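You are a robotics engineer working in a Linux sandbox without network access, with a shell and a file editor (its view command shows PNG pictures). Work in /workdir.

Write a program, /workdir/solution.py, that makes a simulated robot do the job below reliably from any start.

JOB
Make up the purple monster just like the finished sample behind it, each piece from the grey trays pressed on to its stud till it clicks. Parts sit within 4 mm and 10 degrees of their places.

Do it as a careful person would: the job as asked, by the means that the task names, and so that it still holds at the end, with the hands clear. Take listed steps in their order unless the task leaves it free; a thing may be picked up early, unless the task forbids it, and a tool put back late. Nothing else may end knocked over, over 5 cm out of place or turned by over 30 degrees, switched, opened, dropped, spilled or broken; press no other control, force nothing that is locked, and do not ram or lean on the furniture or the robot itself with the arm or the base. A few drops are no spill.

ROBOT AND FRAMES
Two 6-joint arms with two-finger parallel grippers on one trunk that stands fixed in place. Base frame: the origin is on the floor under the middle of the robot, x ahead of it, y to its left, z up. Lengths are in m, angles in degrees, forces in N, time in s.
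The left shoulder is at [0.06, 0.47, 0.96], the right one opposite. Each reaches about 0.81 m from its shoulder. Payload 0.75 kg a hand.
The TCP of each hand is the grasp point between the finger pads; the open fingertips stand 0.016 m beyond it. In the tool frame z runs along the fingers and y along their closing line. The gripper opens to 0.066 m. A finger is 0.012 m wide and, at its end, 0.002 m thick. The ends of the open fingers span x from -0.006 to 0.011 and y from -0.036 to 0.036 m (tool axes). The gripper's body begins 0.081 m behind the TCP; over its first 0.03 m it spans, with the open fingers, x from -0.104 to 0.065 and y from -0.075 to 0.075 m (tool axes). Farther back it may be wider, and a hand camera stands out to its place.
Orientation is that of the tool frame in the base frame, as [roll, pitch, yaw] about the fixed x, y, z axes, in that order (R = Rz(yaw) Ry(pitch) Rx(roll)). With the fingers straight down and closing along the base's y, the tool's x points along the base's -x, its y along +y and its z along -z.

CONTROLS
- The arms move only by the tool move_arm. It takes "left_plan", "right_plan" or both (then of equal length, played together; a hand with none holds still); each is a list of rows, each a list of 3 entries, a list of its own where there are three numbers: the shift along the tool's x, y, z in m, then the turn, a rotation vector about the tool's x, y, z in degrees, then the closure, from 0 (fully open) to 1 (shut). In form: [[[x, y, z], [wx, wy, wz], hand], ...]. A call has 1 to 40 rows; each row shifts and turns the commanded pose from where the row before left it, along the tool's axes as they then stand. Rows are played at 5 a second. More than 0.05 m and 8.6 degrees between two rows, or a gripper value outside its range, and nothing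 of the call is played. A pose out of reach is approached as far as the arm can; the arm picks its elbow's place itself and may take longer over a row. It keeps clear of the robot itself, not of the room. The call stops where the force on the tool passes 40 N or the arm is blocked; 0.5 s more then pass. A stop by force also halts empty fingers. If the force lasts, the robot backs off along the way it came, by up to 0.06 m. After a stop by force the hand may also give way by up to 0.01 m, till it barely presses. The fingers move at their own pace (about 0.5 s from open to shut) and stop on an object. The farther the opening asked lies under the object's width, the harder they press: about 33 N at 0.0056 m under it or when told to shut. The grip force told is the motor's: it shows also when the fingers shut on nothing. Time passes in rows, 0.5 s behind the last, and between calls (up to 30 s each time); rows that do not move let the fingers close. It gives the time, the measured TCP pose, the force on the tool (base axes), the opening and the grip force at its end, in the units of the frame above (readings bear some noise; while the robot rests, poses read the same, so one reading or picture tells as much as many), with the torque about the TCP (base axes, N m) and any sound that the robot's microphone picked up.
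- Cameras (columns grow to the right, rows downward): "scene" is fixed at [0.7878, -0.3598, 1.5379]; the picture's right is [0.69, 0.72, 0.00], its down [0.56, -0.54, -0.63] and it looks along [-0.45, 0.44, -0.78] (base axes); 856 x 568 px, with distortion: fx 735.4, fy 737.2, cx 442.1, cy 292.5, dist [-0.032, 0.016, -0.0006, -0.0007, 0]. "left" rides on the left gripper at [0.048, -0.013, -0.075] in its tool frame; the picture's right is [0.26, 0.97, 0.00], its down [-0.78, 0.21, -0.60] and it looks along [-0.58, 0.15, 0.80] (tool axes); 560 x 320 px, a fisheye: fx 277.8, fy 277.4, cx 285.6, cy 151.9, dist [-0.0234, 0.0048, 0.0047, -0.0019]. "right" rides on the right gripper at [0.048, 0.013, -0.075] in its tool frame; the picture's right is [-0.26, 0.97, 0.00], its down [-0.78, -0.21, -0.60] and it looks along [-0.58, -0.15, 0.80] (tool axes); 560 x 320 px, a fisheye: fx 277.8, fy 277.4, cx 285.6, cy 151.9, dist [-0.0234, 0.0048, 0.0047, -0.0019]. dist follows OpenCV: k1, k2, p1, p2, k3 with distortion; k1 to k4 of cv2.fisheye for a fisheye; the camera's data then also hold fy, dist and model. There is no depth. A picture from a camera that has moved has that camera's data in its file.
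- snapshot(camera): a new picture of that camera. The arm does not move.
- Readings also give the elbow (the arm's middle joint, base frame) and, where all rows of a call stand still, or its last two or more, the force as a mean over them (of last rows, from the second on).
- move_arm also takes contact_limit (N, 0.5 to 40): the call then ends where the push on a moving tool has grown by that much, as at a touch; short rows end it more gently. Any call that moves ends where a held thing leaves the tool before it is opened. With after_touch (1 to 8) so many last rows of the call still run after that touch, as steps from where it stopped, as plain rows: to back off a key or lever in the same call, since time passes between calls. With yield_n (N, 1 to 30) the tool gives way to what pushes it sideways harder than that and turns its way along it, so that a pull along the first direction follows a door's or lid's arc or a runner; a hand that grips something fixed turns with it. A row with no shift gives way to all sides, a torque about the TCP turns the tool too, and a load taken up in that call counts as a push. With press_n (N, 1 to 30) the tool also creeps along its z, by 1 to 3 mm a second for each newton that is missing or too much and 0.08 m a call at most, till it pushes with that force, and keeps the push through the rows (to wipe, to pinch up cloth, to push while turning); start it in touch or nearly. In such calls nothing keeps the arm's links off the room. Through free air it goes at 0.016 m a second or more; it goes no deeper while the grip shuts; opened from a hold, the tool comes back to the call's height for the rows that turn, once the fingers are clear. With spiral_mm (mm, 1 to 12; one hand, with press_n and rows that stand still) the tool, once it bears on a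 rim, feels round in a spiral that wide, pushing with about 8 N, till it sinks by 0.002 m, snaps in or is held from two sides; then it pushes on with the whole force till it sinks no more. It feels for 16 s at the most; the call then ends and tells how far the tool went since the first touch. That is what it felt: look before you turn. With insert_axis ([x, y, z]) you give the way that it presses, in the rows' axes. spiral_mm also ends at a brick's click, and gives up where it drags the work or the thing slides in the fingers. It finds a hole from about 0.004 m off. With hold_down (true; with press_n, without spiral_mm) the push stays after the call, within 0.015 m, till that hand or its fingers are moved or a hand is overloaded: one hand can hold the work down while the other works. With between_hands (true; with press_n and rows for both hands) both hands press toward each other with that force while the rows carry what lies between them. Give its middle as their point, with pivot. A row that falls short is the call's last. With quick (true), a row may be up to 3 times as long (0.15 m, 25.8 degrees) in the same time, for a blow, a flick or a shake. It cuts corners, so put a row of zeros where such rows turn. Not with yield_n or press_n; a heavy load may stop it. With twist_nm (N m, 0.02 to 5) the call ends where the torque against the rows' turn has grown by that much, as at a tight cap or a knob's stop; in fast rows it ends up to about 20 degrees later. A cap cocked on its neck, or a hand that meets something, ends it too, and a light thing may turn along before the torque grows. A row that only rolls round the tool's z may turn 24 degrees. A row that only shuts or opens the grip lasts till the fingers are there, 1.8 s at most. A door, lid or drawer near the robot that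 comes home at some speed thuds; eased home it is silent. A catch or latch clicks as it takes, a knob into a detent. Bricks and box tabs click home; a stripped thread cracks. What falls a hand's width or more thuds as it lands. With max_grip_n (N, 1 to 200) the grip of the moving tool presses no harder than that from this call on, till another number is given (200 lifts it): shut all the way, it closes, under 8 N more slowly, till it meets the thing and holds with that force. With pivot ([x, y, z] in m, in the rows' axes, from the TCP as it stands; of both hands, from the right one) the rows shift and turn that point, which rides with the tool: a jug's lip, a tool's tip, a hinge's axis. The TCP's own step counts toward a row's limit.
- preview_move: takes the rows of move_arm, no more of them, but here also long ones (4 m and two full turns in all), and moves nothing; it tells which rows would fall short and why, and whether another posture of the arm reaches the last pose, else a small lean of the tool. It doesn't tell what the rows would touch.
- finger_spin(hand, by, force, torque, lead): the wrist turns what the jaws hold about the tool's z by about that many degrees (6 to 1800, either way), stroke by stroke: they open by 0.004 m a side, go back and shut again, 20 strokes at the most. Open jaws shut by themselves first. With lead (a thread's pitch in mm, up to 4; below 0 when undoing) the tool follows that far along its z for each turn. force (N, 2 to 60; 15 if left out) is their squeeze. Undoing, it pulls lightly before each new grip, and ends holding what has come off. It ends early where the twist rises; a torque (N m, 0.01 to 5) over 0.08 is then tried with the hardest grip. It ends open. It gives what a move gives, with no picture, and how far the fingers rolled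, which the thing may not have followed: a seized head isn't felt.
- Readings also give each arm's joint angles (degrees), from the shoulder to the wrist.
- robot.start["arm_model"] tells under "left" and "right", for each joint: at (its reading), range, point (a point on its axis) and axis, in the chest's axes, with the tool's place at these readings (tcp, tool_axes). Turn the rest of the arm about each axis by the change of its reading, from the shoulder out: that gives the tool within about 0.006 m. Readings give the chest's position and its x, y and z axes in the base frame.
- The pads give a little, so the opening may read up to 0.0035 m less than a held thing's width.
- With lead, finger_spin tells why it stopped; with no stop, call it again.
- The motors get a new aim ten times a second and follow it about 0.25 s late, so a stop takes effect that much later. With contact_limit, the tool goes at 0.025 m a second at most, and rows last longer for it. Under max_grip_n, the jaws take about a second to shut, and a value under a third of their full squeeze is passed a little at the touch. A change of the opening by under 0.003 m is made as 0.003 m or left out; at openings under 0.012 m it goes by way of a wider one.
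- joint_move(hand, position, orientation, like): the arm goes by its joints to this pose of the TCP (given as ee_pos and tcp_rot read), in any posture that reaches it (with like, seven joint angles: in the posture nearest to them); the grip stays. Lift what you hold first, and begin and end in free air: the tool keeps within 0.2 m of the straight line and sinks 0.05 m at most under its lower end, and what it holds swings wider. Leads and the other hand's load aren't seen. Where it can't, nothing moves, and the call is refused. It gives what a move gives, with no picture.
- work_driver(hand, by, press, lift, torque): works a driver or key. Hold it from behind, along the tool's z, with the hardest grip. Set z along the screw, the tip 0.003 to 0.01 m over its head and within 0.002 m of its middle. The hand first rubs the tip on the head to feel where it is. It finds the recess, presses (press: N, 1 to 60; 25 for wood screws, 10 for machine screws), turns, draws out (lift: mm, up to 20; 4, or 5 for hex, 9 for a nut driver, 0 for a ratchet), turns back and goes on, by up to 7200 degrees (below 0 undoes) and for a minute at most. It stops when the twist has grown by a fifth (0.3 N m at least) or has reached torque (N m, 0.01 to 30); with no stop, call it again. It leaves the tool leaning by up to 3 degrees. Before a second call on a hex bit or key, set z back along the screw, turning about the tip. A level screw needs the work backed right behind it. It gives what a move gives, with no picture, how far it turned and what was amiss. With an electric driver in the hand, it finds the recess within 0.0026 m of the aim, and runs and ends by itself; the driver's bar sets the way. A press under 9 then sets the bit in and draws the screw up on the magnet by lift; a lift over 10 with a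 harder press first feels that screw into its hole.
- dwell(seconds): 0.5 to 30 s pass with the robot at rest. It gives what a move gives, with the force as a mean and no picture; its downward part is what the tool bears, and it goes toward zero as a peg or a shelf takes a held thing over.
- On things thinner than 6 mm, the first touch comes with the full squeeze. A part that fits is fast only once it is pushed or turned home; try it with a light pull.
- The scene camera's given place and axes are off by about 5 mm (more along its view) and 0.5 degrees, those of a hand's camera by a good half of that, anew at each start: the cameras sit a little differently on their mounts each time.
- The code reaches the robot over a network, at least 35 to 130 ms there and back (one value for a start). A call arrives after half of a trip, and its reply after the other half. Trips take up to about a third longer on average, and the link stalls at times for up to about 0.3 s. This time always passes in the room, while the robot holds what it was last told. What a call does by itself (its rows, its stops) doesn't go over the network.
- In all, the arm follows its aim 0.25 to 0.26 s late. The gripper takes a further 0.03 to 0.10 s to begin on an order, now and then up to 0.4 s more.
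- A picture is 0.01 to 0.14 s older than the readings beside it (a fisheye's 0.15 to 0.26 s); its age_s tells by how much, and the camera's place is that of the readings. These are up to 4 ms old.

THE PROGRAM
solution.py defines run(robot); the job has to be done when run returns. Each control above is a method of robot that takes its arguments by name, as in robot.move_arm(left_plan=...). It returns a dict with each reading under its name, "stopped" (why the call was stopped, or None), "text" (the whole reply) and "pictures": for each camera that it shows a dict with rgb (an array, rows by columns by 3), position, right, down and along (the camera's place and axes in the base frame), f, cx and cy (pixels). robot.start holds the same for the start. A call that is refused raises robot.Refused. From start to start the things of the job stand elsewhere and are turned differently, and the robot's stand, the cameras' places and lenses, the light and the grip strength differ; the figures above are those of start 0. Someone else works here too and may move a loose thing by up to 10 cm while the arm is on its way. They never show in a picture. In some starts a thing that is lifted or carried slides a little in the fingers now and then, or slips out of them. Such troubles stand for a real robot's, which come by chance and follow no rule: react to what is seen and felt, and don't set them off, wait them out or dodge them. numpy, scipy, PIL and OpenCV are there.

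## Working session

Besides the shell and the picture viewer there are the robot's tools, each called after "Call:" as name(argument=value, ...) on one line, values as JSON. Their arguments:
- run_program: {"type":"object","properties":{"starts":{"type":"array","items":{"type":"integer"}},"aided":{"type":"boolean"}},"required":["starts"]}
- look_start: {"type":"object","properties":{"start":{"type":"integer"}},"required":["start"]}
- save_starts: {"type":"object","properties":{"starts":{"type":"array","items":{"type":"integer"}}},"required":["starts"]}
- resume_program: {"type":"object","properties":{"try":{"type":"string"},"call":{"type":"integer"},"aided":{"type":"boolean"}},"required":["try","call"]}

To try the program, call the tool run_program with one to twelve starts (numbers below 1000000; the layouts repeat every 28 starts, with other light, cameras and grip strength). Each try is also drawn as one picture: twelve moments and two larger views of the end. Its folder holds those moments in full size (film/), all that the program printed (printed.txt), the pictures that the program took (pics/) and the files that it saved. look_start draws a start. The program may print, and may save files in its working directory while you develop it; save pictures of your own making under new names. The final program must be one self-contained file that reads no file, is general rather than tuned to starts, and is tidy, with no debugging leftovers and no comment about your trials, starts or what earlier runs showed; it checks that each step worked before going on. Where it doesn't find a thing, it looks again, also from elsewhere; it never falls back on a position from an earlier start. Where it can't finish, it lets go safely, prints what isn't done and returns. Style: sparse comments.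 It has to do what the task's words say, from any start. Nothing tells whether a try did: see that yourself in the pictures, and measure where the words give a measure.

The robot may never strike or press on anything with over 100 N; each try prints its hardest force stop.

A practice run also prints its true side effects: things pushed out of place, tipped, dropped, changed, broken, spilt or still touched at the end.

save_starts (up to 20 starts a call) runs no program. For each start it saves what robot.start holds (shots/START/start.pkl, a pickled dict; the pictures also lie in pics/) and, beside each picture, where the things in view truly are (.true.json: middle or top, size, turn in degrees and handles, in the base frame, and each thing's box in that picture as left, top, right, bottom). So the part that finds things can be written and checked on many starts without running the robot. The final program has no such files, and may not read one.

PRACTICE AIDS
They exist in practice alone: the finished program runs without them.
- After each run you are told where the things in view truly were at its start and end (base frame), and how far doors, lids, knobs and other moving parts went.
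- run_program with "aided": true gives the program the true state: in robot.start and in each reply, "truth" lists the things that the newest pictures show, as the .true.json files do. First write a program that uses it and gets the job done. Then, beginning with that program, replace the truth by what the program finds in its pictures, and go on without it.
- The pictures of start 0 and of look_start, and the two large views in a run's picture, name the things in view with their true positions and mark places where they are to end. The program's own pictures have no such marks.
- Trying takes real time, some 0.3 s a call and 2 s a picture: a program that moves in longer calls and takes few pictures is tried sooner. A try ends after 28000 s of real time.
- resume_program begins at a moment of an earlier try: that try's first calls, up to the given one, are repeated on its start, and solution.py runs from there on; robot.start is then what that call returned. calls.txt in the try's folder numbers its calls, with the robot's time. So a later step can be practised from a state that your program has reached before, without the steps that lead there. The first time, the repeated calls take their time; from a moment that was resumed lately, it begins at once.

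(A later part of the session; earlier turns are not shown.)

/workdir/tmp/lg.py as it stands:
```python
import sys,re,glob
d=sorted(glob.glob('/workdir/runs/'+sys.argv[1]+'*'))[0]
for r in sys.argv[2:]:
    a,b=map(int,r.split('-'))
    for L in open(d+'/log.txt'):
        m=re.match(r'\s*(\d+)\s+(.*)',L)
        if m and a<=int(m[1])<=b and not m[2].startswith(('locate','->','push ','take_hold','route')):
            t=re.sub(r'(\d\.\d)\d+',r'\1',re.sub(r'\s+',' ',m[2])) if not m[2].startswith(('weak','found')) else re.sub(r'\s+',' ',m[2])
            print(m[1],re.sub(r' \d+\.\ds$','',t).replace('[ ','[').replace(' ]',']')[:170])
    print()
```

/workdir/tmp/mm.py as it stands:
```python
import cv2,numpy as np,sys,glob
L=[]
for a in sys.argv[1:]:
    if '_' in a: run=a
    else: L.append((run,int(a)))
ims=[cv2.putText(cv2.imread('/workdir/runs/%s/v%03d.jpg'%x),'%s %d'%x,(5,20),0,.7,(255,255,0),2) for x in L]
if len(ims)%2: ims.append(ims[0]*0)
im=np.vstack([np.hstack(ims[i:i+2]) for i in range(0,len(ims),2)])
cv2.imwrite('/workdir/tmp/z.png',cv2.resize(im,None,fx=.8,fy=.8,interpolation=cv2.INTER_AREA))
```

```bash
cd /workdir && cat src/i_job.py
```

```text
# ---------------------------------------------------------------- the job

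# Each push aims the socket this far from home (mm) and leans on it with this force (N).
PUSHES = (3, 0), (1, 3), (0, 6), (0, 9), (0, 12), (0, 15), (0, 18), (0, 22), (0, 26), (0, 30), (0, 35)
# Where the socket is aimed in turn, along the line of sight and across it (mm).
AIMS = (0, 0), (0, 0), (1.8, 0), (-1.8, 0), (0, 1.8), (0, -1.8)
HOLD_FORCE = 18
PIN_WIDTHS = 3 * MM, 8 * MM
TIME_ALLOWED = 9000


class Job(Planner):
    def travel(self, arm, goal, opening=None):
        if not arm.in_step:
            arm.jump(arm.q)
        opening = None if arm.load else opening
        path = self.way_to(arm, goal, max(arm.width, opening or 0))
        arm.follow(path, opening)
        if np.abs(arm.q - path[-1]).max() > 2.5 * DEG:
            arm.jump(path[-1])

    def park(self, arm):
        if not arm.parked:
            x = self.field.centre[0] - 0.07 if self.field else 0.26
            self.travel(arm, pose(DOWN, [x, 0.58 if arm is self.left else -0.45, 0.94 if self.field else 1.02]))
            arm.parked = True

    def view(self, point, distance, askew=None, arms=None, incline=0):
        """Looks at a point from a distance, with the handiest camera; gives the arm and its picture, if any."""
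        for arm in arms or sorted(self.arms, key=lambda arm: (bool(arm.load), norm(point - arm.shoulder))):
            ahead = -np.degrees(heading(point - arm.shoulder))
            T = self.viewpoint(arm, point, distance, ahead if askew is None else askew, incline)
            if T is not None:
                self.park(arm.other)
                self.travel(arm, T, FULL_WIDTH)
                return arm, self.look(arm)
        return None, None

    def scan(self, things, centre, reach, distance, offsets):
        """Looks around a point till these things are found, or the views are used up."""
        for offset in offsets:
            if any(thing.lost for thing in things):
                point = np.r_[centre[:2] + offset, TABLE_Z + 0.01]
                arm, view = self.view(point, distance)
                for thing in things:
                    if view and thing.lost:
                        self.spot(arm, view, thing, point, reach)

    def survey(self):
        """Finds the body, the sample and the trays, and learns how the arms and their cameras truly stand."""
        left, body = self.left, self.body
        self.park(self.right)
        for x, y in product((0.28, 0.2), (0.22, 0.1, 0.34, -0.02, 0.46)):
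            T = pose(DOWN, [x, y, 1.1])
            if (body.lost or self.sample.lost) and left.solve(T) is not None:
                self.travel(left, T, FULL_WIDTH)
                view = self.look(left)
                if not body.lost or self.spot(left, view, body, np.array([x + 0.17, y, TABLE_Z]), 0.3):
                    if self.sample.lost and self.spot(left, view, self.sample, body.middle + 0.16 * EX, 0.17):
                        self.read_sample(left, view)
        if body.lost or self.sample.lost:
            raise Trouble('the body or the sample was not found')
        views = {left: ((0.28, -45), (0.22, 0), (0.28, 45)), self.right: ((0.3, 0), (0.21, 15))}
        loose = sorted(self.pieces, key=lambda piece: piece.kind == 'big eye')
        for arm, tray, side in zip(self.arms, self.trays, (1, -1)):
            for distance, askew in views[arm]:
                self.view(body.middle, distance, askew, [arm])
            for offset in (0.32, 0.22, 0.42, 0.52):
                if tray.lost:
                    self.scan([tray], body.middle + [-0.04, side * offset, 0], 0.2, 0.42, [(0, 0)])
            if tray.lost:
                raise Trouble('a tray was not found')
            self.scan(loose, tray.middle, 0.15, 0.34, [(0, 0)])
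        for tray in self.trays[::-1]:
            self.scan(loose, tray.middle, 0.17, 0.3, [(0, 0.06), (0, -0.06)])
        self.fence()

    def find(self, thing):
        """Looks for a missing thing where it last was, then around there, then all over the table."""
        around = [(0, 0)] + [0.11 * level(a)[:2] for a in np.arange(6) * 60 * DEG]
        distance = 0.24 if isinstance(thing, Piece) else 0.36
        if thing.known:
            self.scan([thing], thing.middle, 0.15, distance, around)
        everywhere = [(x, y) for x in (0, 0.13, -0.08) for y in np.arange(-0.48, 0.5, 0.16)]
        self.scan([thing], self.field.centre, 0.17, distance + 0.06, everywhere)
        if thing.lost and isinstance(thing, Piece) and not thing.strayed:
            thing.strayed = True
            thing.tumble()
            self.find(thing)
        if thing.lost:
            thing.known = thing is self.body
            raise Trouble(f'the {thing.name} was not found')

    def study(self, piece):
        """Views a round piece from several sides, till one of its postures stands out."""
        axes, scores = np.array(piece.postures)[:, :, 2], []
        for askew in (0, 110, -110, 55, -55):
            before = piece.middle
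            arm, view = self.view(before, 0.15, askew, incline=20)
            if piece.lost or view is None:
                raise Trouble(f'the {piece.name} was lost from sight')
            scores = scores * bool(norm(piece.middle - before) < 0.015) + [self.sight(arm, view).compare(piece)]
            total = np.sum(scores, 0)
            best = total.argmax()
            if len(scores) > 1 and total[best] - total[axes @ axes[best] < 0.8].max() > 2 * piece.width / MM:
                break
        piece.found_at(piece.turned_to(piece.postures[best]))
        self.settle(arm, view, [piece])
        piece.studied = True

    def grip(self, arm, thing, grasp, opening, widths):
        """Comes down on a thing, looking as it goes, and shuts the fingers; grasp() gives the hand's pose."""
        self.travel(arm, backed(grasp(), 0.055 if isinstance(thing, Piece) else 0.035), opening)
        self.look(arm, thing)
        arm.move(backed(grasp(), 0.022))
        self.look(arm, thing)
        G = grasp()
        arm.move(backed(G, 0.006), step=0.01)
        if arm.arrive(G, G[:3, 3] - backed(G, 1)[:3, 3], tolerance=1.2 * MM) < 4 * MM:
            arm.play([], 0, still=3)
            if widths[0] < arm.width < widths[1]:
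                return
            arm.play([], opening, still=3)
        thing.doubt(10, 5)
        thing.tumble()
        raise Trouble(f'the fingers missed the {thing.name}')

    def take_hold(self, arm, thing, *how):
        self.park(arm.other)
        self.grip(arm, thing, *how)
        thing.hang_on(arm)
        arm.load, arm.clicked, thing.false_places = thing, False, []

    def let_go(self, arm):
        """Eases off, opens a little and draws back."""
        arm.ease()
        self.unload(arm)
        arm.play([], arm.width + 10 * MM, still=3)
        arm.wobble.loosen(spread(0.3, 0.7))
        arm.move(backed(arm.world, 0.045), step=0.012)

    def pick(self, arm, piece, grasp):
        room = Room(arm, piece.width + 20 * MM, self.obstacles(piece))
        roomy = room.clearance(arm.reach(piece.grasp(piece.world, *grasp))) > 6 * MM
        opening, widths = piece.width + (20 if roomy else 13) * MM, piece.width + np.array([-4.5, 1.5]) * MM
        self.take_hold(arm, piece, lambda: piece.grasp(piece.world, *grasp), opening, widths)
        piece.studied = False
        piece.loosen(spread(np.array([3, 1, 3]), np.array([0.4, 2, 0.4])))
        centred = [piece.grip_point] * 2 if grasp[2] else [np.zeros(3), 2 * piece.anchor]
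        piece.tie(np.array(centred), [EY, EY], 0, 0.15 * MM, arm)
        arm.move(backed(arm.world, 0.04), step=0.012)
        self.look(arm)

    def set_down(self, arm, piece):
        T = self.stopover(arm, piece, partial(self.placing, arm, piece, piece.T))[1]
        if T is None:
            raise Trouble(f'there is no place for the {piece.name}')
        rest = T @ piece.T
        self.park(arm.other)
        self.travel(arm, backed(T, 0.035))
        self.look(arm)
        R = aligned(T[:3, :3], piece.T[:3, 2], rest[:3, 2])
        T = pose(R, rest[:3, 3] - R @ piece.T[:3, 3])
        arm.move(shifted(T, 0.006 * EZ), step=0.01)
        arm.arrive(shifted(T, -1 * MM * EZ), -EZ, tolerance=3 * MM, tries=2)
        self.let_go(arm)
        piece.stopovers.append(piece.middle)
        self.look(arm)

    def present(self, piece):
        """Slides and turns the body, by a pin of its face, till the piece's side lies handy."""
        side = [p for p in self.pieces if p is not piece and not p.fixed and p.stud[:3, 2] @ piece.stud[:3, 2] > 0.9]
        for _ in range(5):
            goal = self.station([piece] + side)
            if goal is None:
                return
            path = self.track(goal)
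            held, count = self.handle(path)
            self.take_hold(self.left, self.body, lambda: self.body.world @ held, PIN_OPENING, PIN_WIDTHS)
            held = inverse(self.body.T)
            self.left.move(*[shifted(W @ held, 1 * MM * EZ) for W in path[:count]], step=0.015)
            self.let_go(self.left)
            self.look(self.left)
            if self.body.lost:
                self.find(self.body)
        raise Trouble('the body does not come to lie right')

    def hold_down(self, piece, left_poses):
        """Takes the body by a pin of its face with the right hand, and presses it on the table."""
        arm, body = self.right, self.body
        T = self.holding(piece, body.world, left_poses)[1]
        if T is None:
            raise Trouble('the right hand cannot hold the body')
        held = inverse(body.world) @ T
        self.grip(arm, body, lambda: body.world @ held, PIN_OPENING, PIN_WIDTHS)
        touch, give = arm.aim + arm.rates(arm.q, -EZ) * 2 * MM, arm.give(-EZ, TIP_CORNER)
        arm.creep([touch + give * force for force in np.linspace(0, HOLD_FORCE, 7)])
        body.doubt(2, 2)

    def push(self, arm, piece):
        """Pushes harder step by step; tells whether the piece clicked home."""
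        axis = (self.body.world @ piece.stud)[:3, 2]
        start, away = arm.aim, self.misfit(piece)[2]
        rate, give = arm.rates(arm.q, -axis), arm.give(-axis, piece.T[:3, 3])
        for gap, force in PUSHES:
            aim = start + rate * (away - gap * MM) + give * force
            arm.creep([(arm.aim + aim) / 2, aim])
            self.check_load(arm)
            if arm.clicked:
                return True
            left = self.misfit(piece)[2]
            if (force >= 6 and left > 5.2 * MM) or left < -6 * MM or arm.force > 30:
                break
        arm.creep(np.linspace(arm.aim, start - rate * 4 * MM, 5)[1:])
        return arm.clicked

    def press_on(self, arm, piece):
        def goal(gap, aim=(0, 0)):
            S = body.world @ piece.stud
            R = aligned(body.world[:3, :3] @ hand, piece.T[:3, 2], S[:3, 2])
            across = unit(np.cross(S[:3, 2], S[:3, 3] - arm.camera.world[:3, 3]))
            offset = (aim[0] * np.cross(across, S[:3, 2]) + aim[1] * across) * MM + gap * S[:3, 2]
            return pose(R, S[:3, 3] + offset - R @ piece.T[:3, 3])

        body = self.body
        T = self.placing(arm, piece, piece.T)[1]
        if T is None:
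            raise Trouble(f'the {piece.name} sits badly in the hand')
        hand, axis = body.world[:3, :3].T @ T[:3, :3], (body.world @ piece.stud)[:3, 2]
        self.travel(arm, before_stud(T, axis))
        self.look(arm, body)
        if not piece.on_top:
            self.hold_down(piece, (goal(0), arm.world))
        arm.move(shifted(goal(0.014), 0.004 * EZ), step=0.012)
        for aim in AIMS:
            self.look(arm, body)
            for _ in range(3):
                arm.arrive(goal(0.009, aim), -axis, piece.T[:3, 3])
                self.look(arm, body)
                off = apply(arm.world, piece.T[:3, 3]) - apply(goal(0.009, aim), piece.T[:3, 3])
                if norm(np.cross(off, axis)) < 0.9 * MM:
                    break
            clicked = self.push(arm, piece)
            body.doubt(1.5, 1.5)
            if clicked:
                return self.withdraw(arm, piece)
            piece.doubt(2, 1)
        piece.tumble()
        raise Trouble(f'the {piece.name} does not go on')

    def withdraw(self, arm, piece):
        self.let_go(arm)
        if not piece.on_top:
            self.let_go(self.right)
            self.body.doubt(2, 2)
        self.look(arm)

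    def recover(self):
        """Brings both hands into free air, whatever they were doing."""
        for arm in self.arms:
            with suppress(Trouble):
                arm.play([], still=2)
                self.check_load(arm)
            with suppress(Trouble):
                if arm.closure == 1 and (arm.clicked or not isinstance(arm.load, Piece)):
                    self.let_go(arm)
                elif arm.load and not self.body.missing and norm(self.misfit(arm.load)) < 0.012:
                    arm.move(shifted(arm.world, 0.012 * (self.body.world @ arm.load.stud)[:3, 2]), step=0.004)
            with suppress(Trouble):
                if arm.world[2, 3] < TABLE_Z + 0.09:
                    arm.move(backed(arm.world, 0.04), step=0.012)

    def get_ready(self):
        """Finds the big things that have been moved and empties the hands."""
        for thing in self.trays + [self.body]:
            if thing.lost and thing.known:
                self.find(thing)
        for arm in self.arms:
            if arm.load:
                self.set_down(arm, arm.load)

    def advance(self, piece, look_again):
        """Takes a piece one stage on: on to its stud, or to where the other hand can reach it."""
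        self.get_ready()
        if look_again and not piece.lost:
            self.view(piece.middle, 0.2)
        if piece.lost:
            self.find(piece)
        self.unfence(piece, 0.04)
        if piece.ambiguous:
            self.study(piece)
        if not piece.on_top:
            self.present(piece)
        if piece.ambiguous:
            self.study(piece)
        arm, grasp, direct = self.route(piece)
        self.pick(arm, piece, grasp)
        if direct:
            self.press_on(arm, piece)
        else:
            self.set_down(arm, piece)

    def attempt(self, step, *arguments):
        """Runs a step and tells whether it went through; after trouble both hands are in free air."""
        try:
            step(*arguments)
        except Exception as trouble:
            print(f'Trouble: {trouble}.')
            self.recover()
            return False
        return True

    def inspect(self):
        """Looks the monster over; a piece that shows to be off its stud has to be found and put on again."""
        unseen = [piece for piece in self.pieces if piece.fixed]
        for piece in unseen:
            piece.false_places = []
        for k, askew in enumerate((0, 50, -50, 0, 30, -30)):
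            self.get_ready()
            if unseen:
                self.view(unseen[k % len(unseen)].middle if k else self.body.middle, 0.17 if k else 0.2, askew)
                unseen = [piece for piece in unseen if piece not in self.seen]
        for piece in unseen:
            if len(piece.false_places) > 1:
                piece.drop()

    def sides(self):
        """One arm's side, the horns, the other side and the legs, so that the body turns one way."""
        def rank(piece):
            x, y, _ = piece.stud[:3, 2].round()
            return {(first, 0): 0, (0, 1): 1, (-first, 0): 2, (0, -1): 3}[x, y], piece.kind == 'ear'

        first = 1 if self.body.world[1, 0] > 0 else -1
        return sorted((piece for piece in self.pieces if not piece.on_top), key=rank)

    def put_on(self, pieces):
        for _ in range(3):
            for piece in pieces:
                troubles = 0
                for _ in range(8):
                    if piece.fixed or troubles >= (4 if piece.known else 1) or self.left.time > TIME_ALLOWED:
                        break
                    troubles += not self.attempt(self.advance, piece, troubles > 0)
            if self.attempt(self.inspect) and all(piece.fixed for piece in pieces):
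                return

    def work(self):
        if any(self.attempt(self.survey) for _ in range(3)):
            self.put_on(self.sides())
            self.put_on([piece for piece in self.pieces if piece.on_top])

    def finish(self):
        """Puts down whatever is still held and takes both hands away."""
        self.recover()
        for arm in self.arms:
            for _ in range(2):
                if arm.load:
                    self.attempt(self.set_down, arm, arm.load)
            any(self.attempt(self.park, arm) for _ in range(2))


def run(robot):
    job = Job(robot)
    try:
        job.work()
    finally:
        job.finish()
    left_over = [piece.name for piece in job.pieces if not piece.fixed]
    print('Not done: ' + ', '.join(left_over) if left_over else 'All pieces are on.')
```

```bash
cd /workdir && cat src/e_things.py src/g_world.py
```

```text
# ---------------------------------------------------------------- things

def piece_spheres(kind):
    z, r = np.array(PROFILES[kind]).T * MM
    along = np.linspace(min(r.max(), z[-1] / 2), max(z[-1] - 0.8 * r.max(), z[-1] / 2), int(z[-1] / 0.009))
    return spheres(np.outer(along, EZ), np.minimum(np.interp(along, z, r) + 1 * MM, r.max()))


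def body_spheres(radius):
    pins = [apply(stud_pose(name), EZ * 4 * MM) for name in DESIGN]
    grid = corners(np.linspace(-38, 38, 5), np.linspace(-52, 52, 6), [21])
    return np.r_[spheres(grid, radius * MM), spheres(pins, 4 * MM)]


def headings(count, span=2 * np.pi):
    return [turn(EZ * a) for a in np.arange(count) * span / count]


def pinch(point, floor, direction, tilt):
    """The hand's pose with a point between its fingers, which reach down to a floor at most."""
    R = lean(direction, tilt)
    G = pose(R, point - R @ [3.3 * MM, 0, 0])
    return G @ pose(p=-EZ * max((floor - apply(G, FINGERTIP)[:, 2].min()) / np.cos(tilt), 5 * MM))


class Thing(Frame):
    """Something on the table: solids to see it by, and spheres to keep clear of."""
    cell, enough, mark_weight = 3 * MM, 0.6, 0.35

    def __init__(self, belief, name, solids, balls, anchor):
        super().__init__(belief, pose(), np.zeros(6))
        self.name, self.solids, self.balls, self.anchor = name, solids, balls, np.array(anchor, float)
        self.pattern = solids
        self.tokens = solids[:1] + [solid for solid in solids if solid.colours == ('black',)]
        self.known, self.lost = False, True
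        self.false_places = []

    @property
    def missing(self):
        return self.lost or (isinstance(self.parent, Thing) and self.parent.lost)

    @property
    def middle(self):
        return apply(self.world, self.anchor)

    def sight_range(self, lens):
        """How far off the thing is still seen well from a lens."""
        return 0.55

    def refuted_by(self, shares):
        return max(shares) < 0.25

    def height(self, R):
        """How high the anchor is over the ground when the thing is turned by R."""
        return self.anchor[2]

    def tumble(self):
        """Allows for the thing lying in any way that it can."""

    def doubt(self, degrees, mm):
        """Allows for the thing having slid."""
        self.loosen(spread(degrees * EZ, mm * (EX + EY)))

    def found_at(self, T):
        self.put(T, spread(10 * EZ, 30 * (EX + EY)))
        self.known, self.lost = True, False


class Body(Thing):
    mark_weight, enough = 0.7, 0.75

    def __init__(self, belief):
        studs = {name: stud_solids(name) for name in DESIGN}
        super().__init__(belief, 'body', sum(studs.values(), [CUSHION]), body_spheres(22), EZ * 44 * MM)
        self.core = body_spheres(15)
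        self.spots = {name: solids[0] for name, solids in studs.items() if solids[0].facing[2]}
        self.pattern = [CUSHION, *self.spots.values()]
        self.postures = headings(60)

    def refuted_by(self, shares):
        return min(shares) < 0.25 and max(shares) < 0.7

    def take_on(self, piece):
        """The piece is on its stud now; on the face it shows in the stud's place."""
        piece.put(piece.stud, spread(1, 0.5), self)
        piece.lost = False
        if piece.on_top:
            self.spots[piece.place] = turned(PROFILES[piece.kind], ['not purple'], piece.stud, facing=EZ)
            self.pattern = [CUSHION, *self.spots.values()]


class Tray(Thing):
    cell, enough = 5 * MM, 0.45
    HALF = np.array([0.13, 0.09])

    def __init__(self, belief):
        rim = np.r_[corners(np.linspace(-126, 126, 32), (-86, 86), [6]),
                    corners((-126, 126), np.linspace(-80, 80, 21), [6])]
        super().__init__(belief, 'tray', [tray_solid()], spheres(rim, 4.5 * MM), EZ * 8 * MM)
        self.postures = headings(45, np.pi)

    def sight_range(self, lens):
        return 0.55 if lens[2] > TABLE_Z + 0.2 else 0

    def beyond(self, X):
        """How far points lie outside the tray's outline, seen from above."""
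        over = np.abs(apply(inverse(self.world), X)[..., :2]) - self.HALF
        return norm(np.maximum(over, 0)) + np.minimum(over.max(-1), 0)


class Sample(Thing):
    """The finished monster on its stand; x points away from its face."""
    MONSTER = pose(turn(-EZ * 90 * DEG) @ turn(EX * 70.8 * DEG), [0.020, 0, 0.1625])
    enough = 0.3

    def __init__(self, belief):
        either = {'arm': ('purple', 'red', 'yellow'), 'leg': ('teal', 'red', 'yellow'), 'button': ('blue', 'orange')}
        solids, legs, balls = [], [], [moved(self.MONSTER, body_spheres(22))]
        for name, (kind, colours, _, _) in DESIGN.items():
            T = self.MONSTER @ stud_pose(name)
            solids.append(piece_solid(kind, either.get(kind, colours), T))
            legs += limb_halves(kind, either[kind], T) if kind == 'leg' else []
            balls.append(moved(T, piece_spheres(kind)))
        balls = np.concatenate(balls) + [0, 0, 0, 8 * MM]
        stand = np.r_[corners(np.linspace(-42, 42, 6), np.linspace(-58, 58, 8), [10]),
                      corners([25], [0], range(30, 150, 20))]
        trunk = Solid(apply(self.MONSTER, CUSHION.points), ['purple'], apply(self.MONSTER, cushion(24, 9)), noise=2.0)
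        super().__init__(belief, 'sample', [trunk] + solids, np.r_[balls, spheres(stand, 16 * MM)],
                         (legs[0].centre + legs[2].centre) / 2)
        self.pattern = legs
        self.postures = [turn(EZ * a * DEG) for a in range(-45, 46, 15)]

    def sight_range(self, lens):
        return 0.75


class Piece(Thing):
    """A loose piece; its origin is the mouth of its socket and z its axis."""
    cell = 1.5 * MM
    GRIPS = {'leg': 22, 'arm': 22, 'horn': 12, 'ear': 12, 'big eye': 11.5, 'small eye': 10.5, 'nose': 8.5, 'button': 8}

    def __init__(self, belief, name):
        self.kind, self.colours, _, axis = DESIGN[name]
        z, r = np.array(PROFILES[self.kind]).T * MM
        super().__init__(belief, name, [piece_solid(self.kind, self.colours)] + piece_marks(self.kind),
                         piece_spheres(self.kind), EZ * z[-1] / 2)
        if self.kind in CUFFS:
            self.pattern = limb_halves(self.kind, self.colours) + self.solids[1:]
        self.skin = revolve(PROFILES[self.kind], 32)
        self.on_top, self.width = bool(axis[2]), 2 * r.max()
        self.grip_point = EZ * self.GRIPS[self.kind] * MM
        self.place = name
        self.postures = [np.eye(3)] if self.on_top else self.tilted(90, 24)
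        self.tumbled = self.studied = self.strayed = False
        self.stopovers = []

    @property
    def fixed(self):
        return isinstance(self.parent, Body)

    @property
    def stud(self):
        return stud_pose(self.place)

    @property
    def ambiguous(self):
        """Whether it may be lying otherwise than single pictures suggest."""
        return not self.studied and (self.kind == 'ear' or self.tumbled and self.kind not in CUFFS)

    @staticmethod
    def tilted(degrees, count):
        return [R @ turn(EY * degrees * DEG) for R in headings(count)]

    def tumble(self):
        self.tumbled, self.studied = True, False
        self.postures = [R for tilt in RESTING_TILTS[self.kind] for R in self.tilted(tilt, 24 if tilt % 180 else 1)]

    def drop(self):
        self.hang_on(None)
        self.T = shifted(self.T, EZ * (TRAY_Z + self.width / 2 - self.middle[2]))
        self.tumble()
        self.lost = True

    def sight_range(self, lens):
        return min(0.45, 0.15 + 0.9 * (lens[2] - TABLE_Z))

    def height(self, R):
        return ((self.anchor - self.skin) @ R[2]).max()

    def resting(self, R, ground):
        """The piece's pose when it lies on a point of the ground, turned by R."""
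        return pose(R, ground + EZ * self.height(R) - R @ self.anchor)

    def doubt(self, degrees, mm):
        if isinstance(self.parent, Arm):
            self.loosen(spread(2 * degrees * EY, mm * (0.6 * EX + EZ)))
        elif not self.fixed:
            super().doubt(degrees, mm)

    def found_at(self, T):
        tilt = 5 if self.tumbled else 0.7 if self.on_top else 1.5
        self.put(T, spread(np.array([tilt, tilt, 12]), np.array([15, 15, 3 if self.tumbled else 0.6])))
        self.known, self.lost, self.studied = True, False, False

    def turned_to(self, R):
        return pose(R, self.middle - R @ self.anchor)

    def grasp(self, T, direction, tilt, skew=0.0, lift=0.0):
        """The hand's pose on the piece at T; unless skewed or lifted, it reaches to the ground, across the axis."""
        if abs(T[2, 2]) < 0.97:
            direction += wrap(2 * (heading(T[:3, 2]) - direction)) / 2 + skew
        return pinch(apply(T, self.grip_point), apply(T, self.skin)[:, 2].min() + 2.5 * MM + lift, direction, tilt)

    def makeshifts(self):
        """Skews and lifts of the hand for a piece that is hemmed in."""
        skews = (30, -30, 60, -60) if self.anchor[2] < 0.015 and self.kind != 'button' else (15, -15)
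        return [(0, 4.5 * MM)] + [(skew * DEG, 0) for skew in skews]


# ---------------------------------------------------------------- world

BODY_TOP = 0.0428
# The front of the deck that the arms stand on, with room for a hand that is aimed deeper than it goes.
DECK = np.r_[spheres(corners([160], range(-640, 641, 20), (775, 805, 835)), 0.022),
             spheres(corners((100, 30), range(-640, 641, 40), [815]), 0.045)]


class World:
    """What the robot knows of the table, kept up to date by the hands' cameras."""

    def __init__(self, robot):
        self.belief = Belief()
        self.arms = self.left, self.right = [Arm(robot, self.belief, side) for side in ('left', 'right')]
        self.left.other, self.right.other = self.right, self.left
        self.body, self.sample = Body(self.belief), Sample(self.belief)
        self.trays = [Tray(self.belief), Tray(self.belief)]
        self.pieces = [Piece(self.belief, name) for name in DESIGN]
        self.things = [self.body, self.sample] + self.trays + self.pieces
        self.field, self.backdrop = None, np.zeros((0, 4))
        self.seen = set()

    def fence(self):
        """The table is known to be there, and free of other things, between the trays and the body."""
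        outline = np.concatenate([apply(thing.world, thing.solids[0].points) for thing in self.trays + [self.body]])
        ring = outline[ConvexHull(outline[:, :2]).vertices] * [1, 1, 0]
        self.field = Solid(np.r_[ring, ring + 2 * EZ])
        X = corners(range(0, 900, 3), range(-700, 900, 25), [1000 * TABLE_Z]).reshape(300, -1, 3)
        inside = self.field.outside(X) < 0
        far = np.where(inside, X[..., 0], 0).max(0)
        edge = np.c_[maximum_filter1d(far, 5), X[0, :, 1:]][far > 0]
        rows = (0.055, 0.025, 0.025), (0.11, 0.025, 0.045), (0.27, 0.1, 0.1)
        self.backdrop = np.concatenate([spheres(edge + [back, 0, up], radius) for back, up, radius in rows])

    def unfence(self, piece, room):
        """Where a piece lies, there is some room around it."""
        self.backdrop = self.backdrop[norm(self.backdrop[:, :3] - piece.middle) > self.backdrop[:, 3] + room]

    def ground(self, X):
        on_tray = np.any([tray.beyond(X) < 0 for tray in self.trays if tray.known], 0)
        return np.where(on_tray, TRAY_Z, TABLE_Z)

    def obstacles(self, *without):
        """Spheres of all that stands on the table, but for these things and what they bear."""
        things = [t for t in self.things if t.known and t not in without and t.parent not in self.arms + list(without)]
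        return np.concatenate([DECK, self.backdrop] + [moved(thing.world, thing.balls) for thing in things])

    def sight(self, arm, view):
        parts = [(thing, solid, pose()) for thing in self.things if not thing.missing for solid in thing.solids]
        parts += [(hand, solid, pose(p=offset)) for hand in self.arms for solid, offset in hand_parts(hand.width)]
        return Sight(view, arm.camera, parts + [(arm.other, solid, pose()) for solid in HOUSING])

    def unload(self, arm):
        """Notes that what a hand holds stays where it is from now on."""
        thing, arm.load = arm.load, None
        if thing is self.body:
            W = thing.world
            thing.put(pose(turn(EZ * heading(W[:3, 0])), [*W[:2, 3], TABLE_Z]), spread(6 * EZ, 3 * (EX + EY)))
        elif thing and arm.clicked:
            self.body.take_on(thing)
        elif thing:
            thing.hang_on(None)
            thing.loosen(spread(2, 1))

    def check_load(self, arm):
        piece = arm.load
        if isinstance(piece, Piece) and arm.width < piece.width - 6 * MM:
            piece.drop()
            arm.load = None
            raise Trouble(f'the {piece.name} slipped out')

    def look(self, arm, *needed):
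        """Takes a picture and goes by it; the needed things have to be about where they were."""
        self.check_load(arm)
        view = arm.look()
        self.sight(arm, view).refine([arm])
        before = [thing.world for thing in needed]
        for thing in self.things:
            thing.doubt(0.15, 0.2)
        self.settle(arm, view, self.things)
        for thing in self.things:
            if thing.known and thing.lost:
                self.spot(arm, view, thing, thing.middle, 0.13)
        for thing, T in zip(needed, before):
            if thing.missing or np.any(np.greater(apart(T, thing.world), (0.02, 25 * DEG))):
                raise Trouble(f'the {thing.name} is not where it was')
        return view

    def settle(self, arm, view, things):
        """Fits these things to a picture; loose ones that it does not show where they should be are lost."""
        sight, lens = self.sight(arm, view), arm.camera.world[:3, 3]
        things = [t for t in things if not t.missing and norm(t.middle - lens) < t.sight_range(lens)]
        saved = self.belief.save()
        scores = {thing: sight.capture(thing) for thing in things}
        sight.refine([arm] + [t for t in things if scores[t] is not None or t.parent or t is self.body])
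        shares = {thing: sight.agreement(thing) for thing in things}
        self.seen = {thing for thing in things if shares[thing] and max(shares[thing]) > 0.4}
        wrong = [thing for thing in things if shares[thing] and thing.refuted_by(shares[thing])]
        if wrong:
            self.belief.restore(saved)
            for thing in wrong:
                thing.lost = not thing.parent
                thing.false_places.append(thing.middle)
            self.settle(arm, view, [thing for thing in things if thing not in wrong])
        return scores, shares, sight

    def spot(self, arm, view, thing, centre, reach):
        """Searches a picture for a missing thing around a point; tells whether it was found."""
        def unlikely(X):
            cost = 0.5 * norm((X - centre)[..., :2]) * thing.known
            if isinstance(thing, Piece):
                cost += (self.ground(X) < TRAY_Z) * (0.05 if self.field else 9)
                cost += (self.field.outside(X) > 0.02) * (0.12 if thing.strayed else 9) if self.field else 0
            return cost + sum(0.06 * (norm((X - p)[..., :2]) < 0.012) for p in thing.false_places[-4:])

        def off_body(X):
            return 9.0 * np.any(np.abs(apply(inverse(self.body.world), X)[..., :2]) > [0.055, 0.07], -1)

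        sight, lens = self.sight(arm, view), arm.camera.world[:3, 3]
        if norm((centre - lens)[:2]) > thing.sight_range(lens) + reach - 0.1:
            return False
        levels = [(TRAY_Z if isinstance(thing, Piece) else TABLE_Z, unlikely)]
        if isinstance(thing, Piece) and thing.tumbled and not self.body.missing:
            levels.append((TABLE_Z + BODY_TOP, off_body))
        best = thing.enough, None
        for floor, penalty in levels:
            point = sight.locate(thing, np.r_[centre[:2], floor + thing.height(thing.postures[0])], reach, penalty)[2]
            score, R, point = sight.locate(thing, point, 6 * thing.cell, penalty)
            if score > best[0]:
                height = (self.ground(point) if floor == TRAY_Z else floor) + thing.height(R)
                point = lens + (point - lens) * (height - lens[2]) / (point[2] - lens[2])
                best = score, pose(R, point - R @ thing.anchor)
        if best[1] is not None:
            saved = self.belief.save()
            thing.found_at(best[1])
            self.settle(arm, view, [thing])
            if thing not in self.seen:
                self.belief.restore(saved)
        return not thing.lost

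    def read_sample(self, arm, view):
        """Gives pieces that differ only in colour the places that they have on the sample."""
        def shows(place, piece):
            tip = apply(Sample.MONSTER @ stud_pose(place), 1.7 * piece.anchor)
            point = apply(inverse(arm.camera.world) @ self.sample.world, tip)
            return sample(view.mask(piece.colours[-1]), view.project(point) + NEARBY).mean()

        for a, b in combinations(self.pieces, 2):
            if a.kind == b.kind and a.colours != b.colours:
                if shows(a.place, b) + shows(b.place, a) > shows(a.place, a) + shows(b.place, b) + 0.4:
                    a.place, b.place = b.place, a.place

    def misfit(self, piece):
        """Where a piece's socket is in the frame of its stud."""
        return (inverse(self.body.world @ piece.stud) @ piece.world)[:3, 3]
```

```bash
cd /workdir && cat dev/log.py dev/drop.py dev/dbg.py build.py; ls runs | tail -20; cd tmp; python lg.py 028_start46 735-760
```

```text
cv2.setNumThreads(1)
class Dev: n = 0; calls = 0; depth = 0; f = None; job = None; truth = {}; t0 = time.time(); draw = True; last = None
def log(*a):
    if Dev.f is None: Dev.f = open('log.txt', 'w')
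    print('%4d' % Dev.calls, ' ' * Dev.depth + ' '.join(str(x) for x in a), file=Dev.f, flush=True)
def show(x):
    if isinstance(x, Thing): return x.name
    if isinstance(x, Arm): return x.side
    if isinstance(x, np.ndarray) and x.shape == (4, 4):
        return '<%.0f %.0f %.0f h%.0f t%.0f>' % (*(x[:3, 3] / MM), heading(-x[:3, 0] if x[2, 2] < 0 else x[:3, 0]) / DEG, np.degrees(np.arccos(min(1, abs(x[2, 2])))))
    if isinstance(x, (list, tuple)): return '[' + ' '.join(show(y) for y in x[:4]) + ']'
    if isinstance(x, (float, np.floating)): return '%.3g' % x
    if isinstance(x, np.ndarray): return np.array2string(x, precision=3)
    return '' if callable(x) or isinstance(x, View) else str(x)
def trace(cls, name, after=None):
    f = getattr(cls, name)
    def g(self, *a, **k):
        log(name, *[show(x) for x in a]); Dev.depth += 1; t = time.process_time()
        try:
            r = f(self, *a, **k)
            if r is not None and not isinstance(r, View): log('->', show(r), '%.1fs' % (time.process_time() - t))
            if after: after(self, *a)
            return r
        except Trouble as e:
            if not getattr(e, 'told', 0): log('TROUBLE', e); e.told = 1
            raise
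        except Exception as e:
            if not getattr(e, 'told', 0): log('Traceback', traceback.format_exc()); e.told = 1
            raise
        finally: Dev.depth -= 1
    setattr(cls, name, g)
def inhand(j, arm, piece, *a): log('in hand', piece.T[:3, 3] / MM, piece.T[:3, 2], 'w', arm.width)
trace(Job, 'study', lambda j, p: log('studied', p.middle / MM, p.world[:3, 2]))
for n in 'survey find take_hold set_down present hold_down press_on push withdraw recover advance route station handle inspect'.split():
    if hasattr(Job, n): trace(Job, n)
trace(Job, 'pick', inhand)
_settle = World.settle
def settle(self, arm, view, things):
    r = _settle(self, arm, view, things); Dev.last = r[2]; sc, sh, _ = r
    weak = ['%s %s %s' % (t.name, '-' if sc[t] is None else '%.2f' % sc[t], np.array(sh[t])) for t in sc if (sh[t] and min(sh[t]) < .5) or len(things) == 1]
    if weak: log('  weak:' if len(things) > 1 else '  found:', '; '.join(weak))
    lost = [t.name for t in sc if t.lost]
    if lost: log('  LOST', lost)
    return r
World.settle = settle
_locate = Sight.locate
def locate(self, thing, centre, reach, penalty):
    r = _locate(self, thing, centre, reach, penalty)
    if reach < .04 and r[0] > .35: log('  locate', thing.name, '%.2f' % r[0], r[2] / MM, r[1][:, 2])
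    return r
Sight.locate = locate
_look = World.look
def look(self, arm, *needed):
    T0, b0, t = arm.world, self.body.world, time.process_time(); p = arm.load if isinstance(arm.load, Piece) else None; h0 = p.T if p else None; Dev.n += 1; n = Dev.n; Dev.last = None
    try: return _look(self, arm, *needed)
    finally:
        d, e = inverse(T0) @ arm.world, inverse(b0) @ self.body.world
        txt = ' held %s %.1f misfit %s' % ((p.T - h0)[:3, 3] / MM, apart(p.T, h0)[1] / DEG, self.misfit(p) / MM) if p and p.parent is arm else ''
        log('look %d %s %s tool %.1f %.1f body %.1f %.1f%s %.1fs' % (n, arm.side, show(arm.world), norm(d[:3, 3]) / MM, norm(turn_of(d)) / DEG, norm(e[:2, 3]) / MM, turn_of(e)[2] / DEG, txt, time.process_time() - t))
        if Dev.last and Dev.draw: draw(Dev.last, 'v%03d.jpg' % n)
World.look = look
_take = Arm.take
def take(self, reply): self.reply = reply; _take(self, reply)
Arm.take = take
_compare = Sight.compare
def compare(self, piece):
    s = _compare(self, piece); ax = np.array(piece.postures)[:, :, 2]; k = s.argmax(); log('  compare', ax[k], '%.0f by %.0f' % (s[k], s[k] - s[ax @ ax[k] < .8].max())); return s
Sight.compare = compare
_arrive = Arm.arrive
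def arrive(self, T, direction, point=np.zeros(3), **k):
    c = Dev.calls; r = _arrive(self, T, direction, point, **k); log('arrive', (apply(self.world, point) - apply(T, point)) / MM, Dev.calls - c); return r
Arm.arrive = arrive
_creep = Arm.creep
def creep(self, aims):
    _creep(self, aims)
    if sys._getframe(1).f_code.co_name == 'push' and self.load: log('pushed', Dev.job.misfit(self.load) / MM, 'F', np.array(self.reply[self.side + '_contact_force']), np.array(self.reply[self.other.side + '_contact_force']), self.reply.get('heard', ''))
    if sys._getframe(1).f_code.co_name == 'hold_down': log('held', (apply(self.world, TIP_CORNER)[2] - TABLE_Z - BODY_TOP) / MM, 'F', np.array(self.reply[self.side + '_contact_force']), 'w', self.width)
Arm.creep = creep
class Spy:
    def __init__(s, robot):
        s.robot, s.start, s.Refused = robot, robot.start, robot.Refused; s.f = open('replies.pkl', 'wb'); pickle.dump(robot.start, s.f)
    def __getattr__(s, name):
        def call(**k):
            r = getattr(s.robot, name)(**k); Dev.calls += 1; keep = dict(r)
            keep['pictures'] = {c: {a: b for a, b in p.items() if a != 'rgb'} for c, p in r.get('pictures', {}).items()}
            pickle.dump((name, k, keep), s.f); s.f.flush()
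            if name == 'joint_move': log('JUMP', k['hand'])
            if r.get('heard') and r['heard'] != 'snap': log('HEARD', r['heard'])
            if r.get('stopped'): log('STOPPED', r['stopped'])
            if name == 'snapshot' and k['camera'] == 'scene': Dev.scene = r
            return r
        return call
_init = Job.__init__
def init(self, robot): _init(self, robot); Dev.job = self
Job.__init__ = init
class Keep(pickle.Pickler):
    def persistent_id(s, o):
        if isinstance(o, Spy): return 'ROBOT'
        return s.names.get(id(o))
class Fetch(pickle.Unpickler):
    def persistent_load(s, n): return s.robot if n == 'ROBOT' else globals()[n]
def keep(job):
    if not isinstance(job.left.robot, Spy): return
    with open('state%04d.pkl' % Dev.calls, 'wb') as f:
        p = Keep(f); p.names = {id(v): k for k, v in globals().items() if isinstance(v, (type, Solid)) and getattr(v, '__module__', '') == Job.__module__}; p.dump((job, Dev.n))
def fetch(path, robot):
    u = Fetch(open(path, 'rb')); u.robot = robot; Dev.job, Dev.n = u.load(); Dev.calls = int(path[-8:-4]); return Dev.job
_advance = Job.advance
def advance(self, *a): keep(self); return _advance(self, *a)
Job.advance = advance
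import builtins
def print(*a, **k):
    if 'file' in k or not str(a[0]).startswith('Trouble'): builtins.print(*a, **k)
_run = run
def run(robot):
    try:
        spy = Spy(robot)
        if robot.start['time_s'] > 1:
            path, *names = open('/workdir/tmp/resume.txt').read().strip().split('\n'); job = fetch(path, spy)
            for p in job.pieces:
                vars(p).setdefault('studied', False); vars(p).setdefault('strayed', False); vars(p).setdefault('stopovers', [])
                if p.tumbled: p.tumble()
            for a in job.arms: a.time = 0
            if names: Job.work = lambda s: s.put_on([p for n in names for p in s.pieces if p.name == n])
            Job.__new__, Job.__init__, Job.survey = staticmethod(lambda c, *a: job), (lambda s, r: None), (lambda s: None)
        _run(spy)
    except Exception: log(traceback.format_exc()); raise
    finally: log('END real %.0f cpu %.0f' % (time.time() - Dev.t0, time.process_time()))


# drops every piece once on its way, to try the recovery
Dev.dropped = {n for n in DESIGN if n not in ('first ear', 'nose', 'first small eye')}
_travel = Job.travel
def truth_of(job, piece, tag):
    r = job.left.robot.snapshot(camera='scene')
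    key = piece.name if piece.kind in CUFFS else 'belly button' if piece.kind == 'button' else 'monster ' + piece.kind
    for t in r.get('truth', []):
        if key in t['name'] and t['centre'][2] < .83: log(tag, t['name'], t['centre'], t['yaw'], t['tilt'])
def travel(self, arm, goal, opening=None):
    piece = arm.load
    if isinstance(piece, Piece) and piece.name not in Dev.dropped and arm.in_step:
        Dev.dropped.add(piece.name)
        path = self.way_to(arm, goal, arm.width)
        arm.follow(path[:max(2, int(len(path) * (.1, .3, .6, .8)[int(self.left.time) % 4]))])
        log('DROP', piece.name, show(arm.world))
        arm.play([], arm.width + .008, still=4); arm.play([], 0, still=4)
        truth_of(self, piece, 'FELL')
        raise Trouble('the held thing left the tool')
    return _travel(self, arm, goal, opening)
Job.travel = travel
_pick = Job.pick
def pick(self, arm, piece, grasp):
    if piece.tumbled: log('BELIEF', piece.name, piece.middle / MM, piece.world[:3, 2])
    return _pick(self, arm, piece, grasp)
Job.pick = pick


# ---- development helpers
import pickle, time, sys, os, traceback
np.set_printoptions(precision=2, suppress=True, linewidth=200)
def draw(sight, name=None, scale=1.5):
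    v = sight.view
    im = cv2.resize((v.rgb[:, :, ::-1] * 255).astype(np.uint8), None, fx=scale, fy=scale)
    sight.places()
    pt = lambda u: tuple(((u + .5) * scale - .5).round().astype(int).tolist())
    for k, (f, s, _) in enumerate(sight.parts):
        if s.colours:
            for u in sight.in_sight(k)[1]: cv2.circle(im, pt(u), 0, (0, 0, 255), -1)
    for f in getattr(sight, 'found', []):
        for u in f[3]: cv2.circle(im, pt(u), 0, (0, 255, 0), -1)
    im = im[::-1, ::-1].copy() if v.fisheye else im
    if name: cv2.imwrite(name, im, [cv2.IMWRITE_JPEG_QUALITY, 88])
    return im
import sys,glob
parts=sorted(glob.glob('/workdir/src/*.py'))+sys.argv[2:]
open(sys.argv[1],'w').write(''.join(open(p).read() for p in parts))
024_start5
025_start5
026_start5
027_start28
027_start29
027_start30
027_start33
027_start41
027_start42
027_start43
027_start48
027_start51
027_start53
027_start54
027_start55
028_start31
028_start35
028_start40
028_start46
rep
738 look 185 left <303 161 855 h-51 t1> tool 0.3 0.2 body 0.1 -0.0
738 inspect
740 look 186 left <324 198 908 h-46 t1> tool 0.1 0.1 body 0.1 -0.0
742 look 187 left <251 223 857 h-6 t0> tool 0.1 0.0 body 0.1 0.0
742 advance first small eye False
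742 BELIEF first small eye [377.1 70.6 758.5] [-0.6 0.4 -0.6]
742 pick left first small eye [2.5 0 -1.0 0]
744 weak: blue button 0.45 [0.39]
744 look 188 left <378 73 829 h88 t1> tool 0.6 0.1 body 0.6 -0.0
746 weak: first horn 1.00 [0.28]; second horn - [0.29]
746 look 189 left <378 73 793 h87 t0> tool 0.1 0.0 body 0.1 -0.0
749 arrive [0.6 -0.3 0.8] 2
752 weak: first horn 1.00 [0.48]; first small eye 1.00 [0.11 0.61]
752 look 190 left <376 76 808 h86 t0> tool 0.3 0.1 body 0.4 -0.3 held [6.0 2.6 -17.6] 13.7 misfit [-35.3 72.8 28.7]
752 in hand [13.7 -4.0 -15.] [-0.4 0.4 0.7] w 0.0
752 set_down left first small eye
752 TROUBLE there is no place for the first small eye
752 recover
755 advance first small eye True
755 set_down left first small eye
755 TROUBLE there is no place for the first small eye
755 recover
757 advance first small eye True
757 set_down left first small eye
757 TROUBLE there is no place for the first small eye
757 recover
759 advance first small eye True
759 set_down left first small eye
759 TROUBLE there is no place for the first small eye
759 recover
```

```bash
cd /workdir/tmp; grep -n "small eye\|TROUBLE\|DROP\|FELL" ../runs/028_start46/log.txt | tail -70 | cut -c1-170; python mm.py 028_start46 187 188 189 190
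```

```text
616: 658     weak: first small eye 0.98 [0.82 0.37]
621: 661     found: first small eye 1.00 [1.  0.8]
623: 661  route first small eye
624: 661   route first small eye True
627: 661  BELIEF first small eye [376.82  72.   756.38] [-0.64  0.46 -0.62]
628: 661  pick left first small eye [2.51 0 -0.524 0]
629: 661   take_hold left first small eye  0.0332 [0.016 0.022]
634: 670    TROUBLE the fingers missed the first small eye
636: 673 advance first small eye True
637: 675    weak: first small eye 0.96 [0.94 0.2 ]
639: 675  study first small eye
649: 685     found: first small eye 1.00 [1.   0.75]
651: 685  route first small eye
652: 685   route first small eye True
655: 685  BELIEF first small eye [377.61  71.91 756.09] [-0.59  0.44 -0.67]
656: 685  pick left first small eye [2.5 0 -0.524 0]
657: 685   take_hold left first small eye  0.0332 [0.016 0.022]
661: 694    TROUBLE the fingers missed the first small eye
663: 697 advance first small eye True
665: 699  study first small eye
678: 711     found: first small eye 0.98 [0.93 0.89]
680: 711  route first small eye
681: 711   route first small eye True
682: 711    TROUBLE no hand can take the first small eye
684: 714 advance second small eye False
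685: 714  route second small eye
687: 714  pick left second small eye [-1.06 0 0 0]
688: 714   take_hold left second small eye  0.0402 [0.016 0.022]
692: 723     weak: second small eye 0.75 [0.33 0.79]
695: 723  press_on left second small eye
700: 730   push left second small eye
706: 734   withdraw left second small eye
711: 742 advance first small eye False
712: 742  route first small eye
713: 742   route first small eye True
716: 742  BELIEF first small eye [377.17  70.66 758.51] [-0.65  0.4  -0.65]
717: 742  pick left first small eye [2.59 0 -1.05 0]
718: 742   take_hold left first small eye  0.0332 [0.016 0.022]
724: 752     weak: first horn 1.00 [0.48]; first small eye 1.00 [0.11 0.61]
727: 752  set_down left first small eye
728: 752   TROUBLE there is no place for the first small eye
730: 755 advance first small eye True
731: 755  set_down left first small eye
732: 755   TROUBLE there is no place for the first small eye
734: 757 advance first small eye True
735: 757  set_down left first small eye
736: 757   TROUBLE there is no place for the first small eye
738: 759 advance first small eye True
739: 759  set_down left first small eye
740: 759   TROUBLE there is no place for the first small eye
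743: 761  set_down left first small eye
744: 761   TROUBLE there is no place for the first small eye
746: 763 advance first small eye False
747: 763  set_down left first small eye
748: 763   TROUBLE there is no place for the first small eye
750: 765 advance first small eye True
751: 765  set_down left first small eye
752: 765   TROUBLE there is no place for the first small eye
754: 767 advance first small eye True
755: 767  set_down left first small eye
756: 767   TROUBLE there is no place for the first small eye
758: 769 advance first small eye True
759: 769  set_down left first small eye
760: 769   TROUBLE there is no place for the first small eye
763: 771  set_down left first small eye
764: 771   TROUBLE there is no place for the first small eye
767: 775 set_down left first small eye
768: 775  TROUBLE there is no place for the first small eye
770: 777 set_down left first small eye
771: 777  TROUBLE there is no place for the first small eye
```

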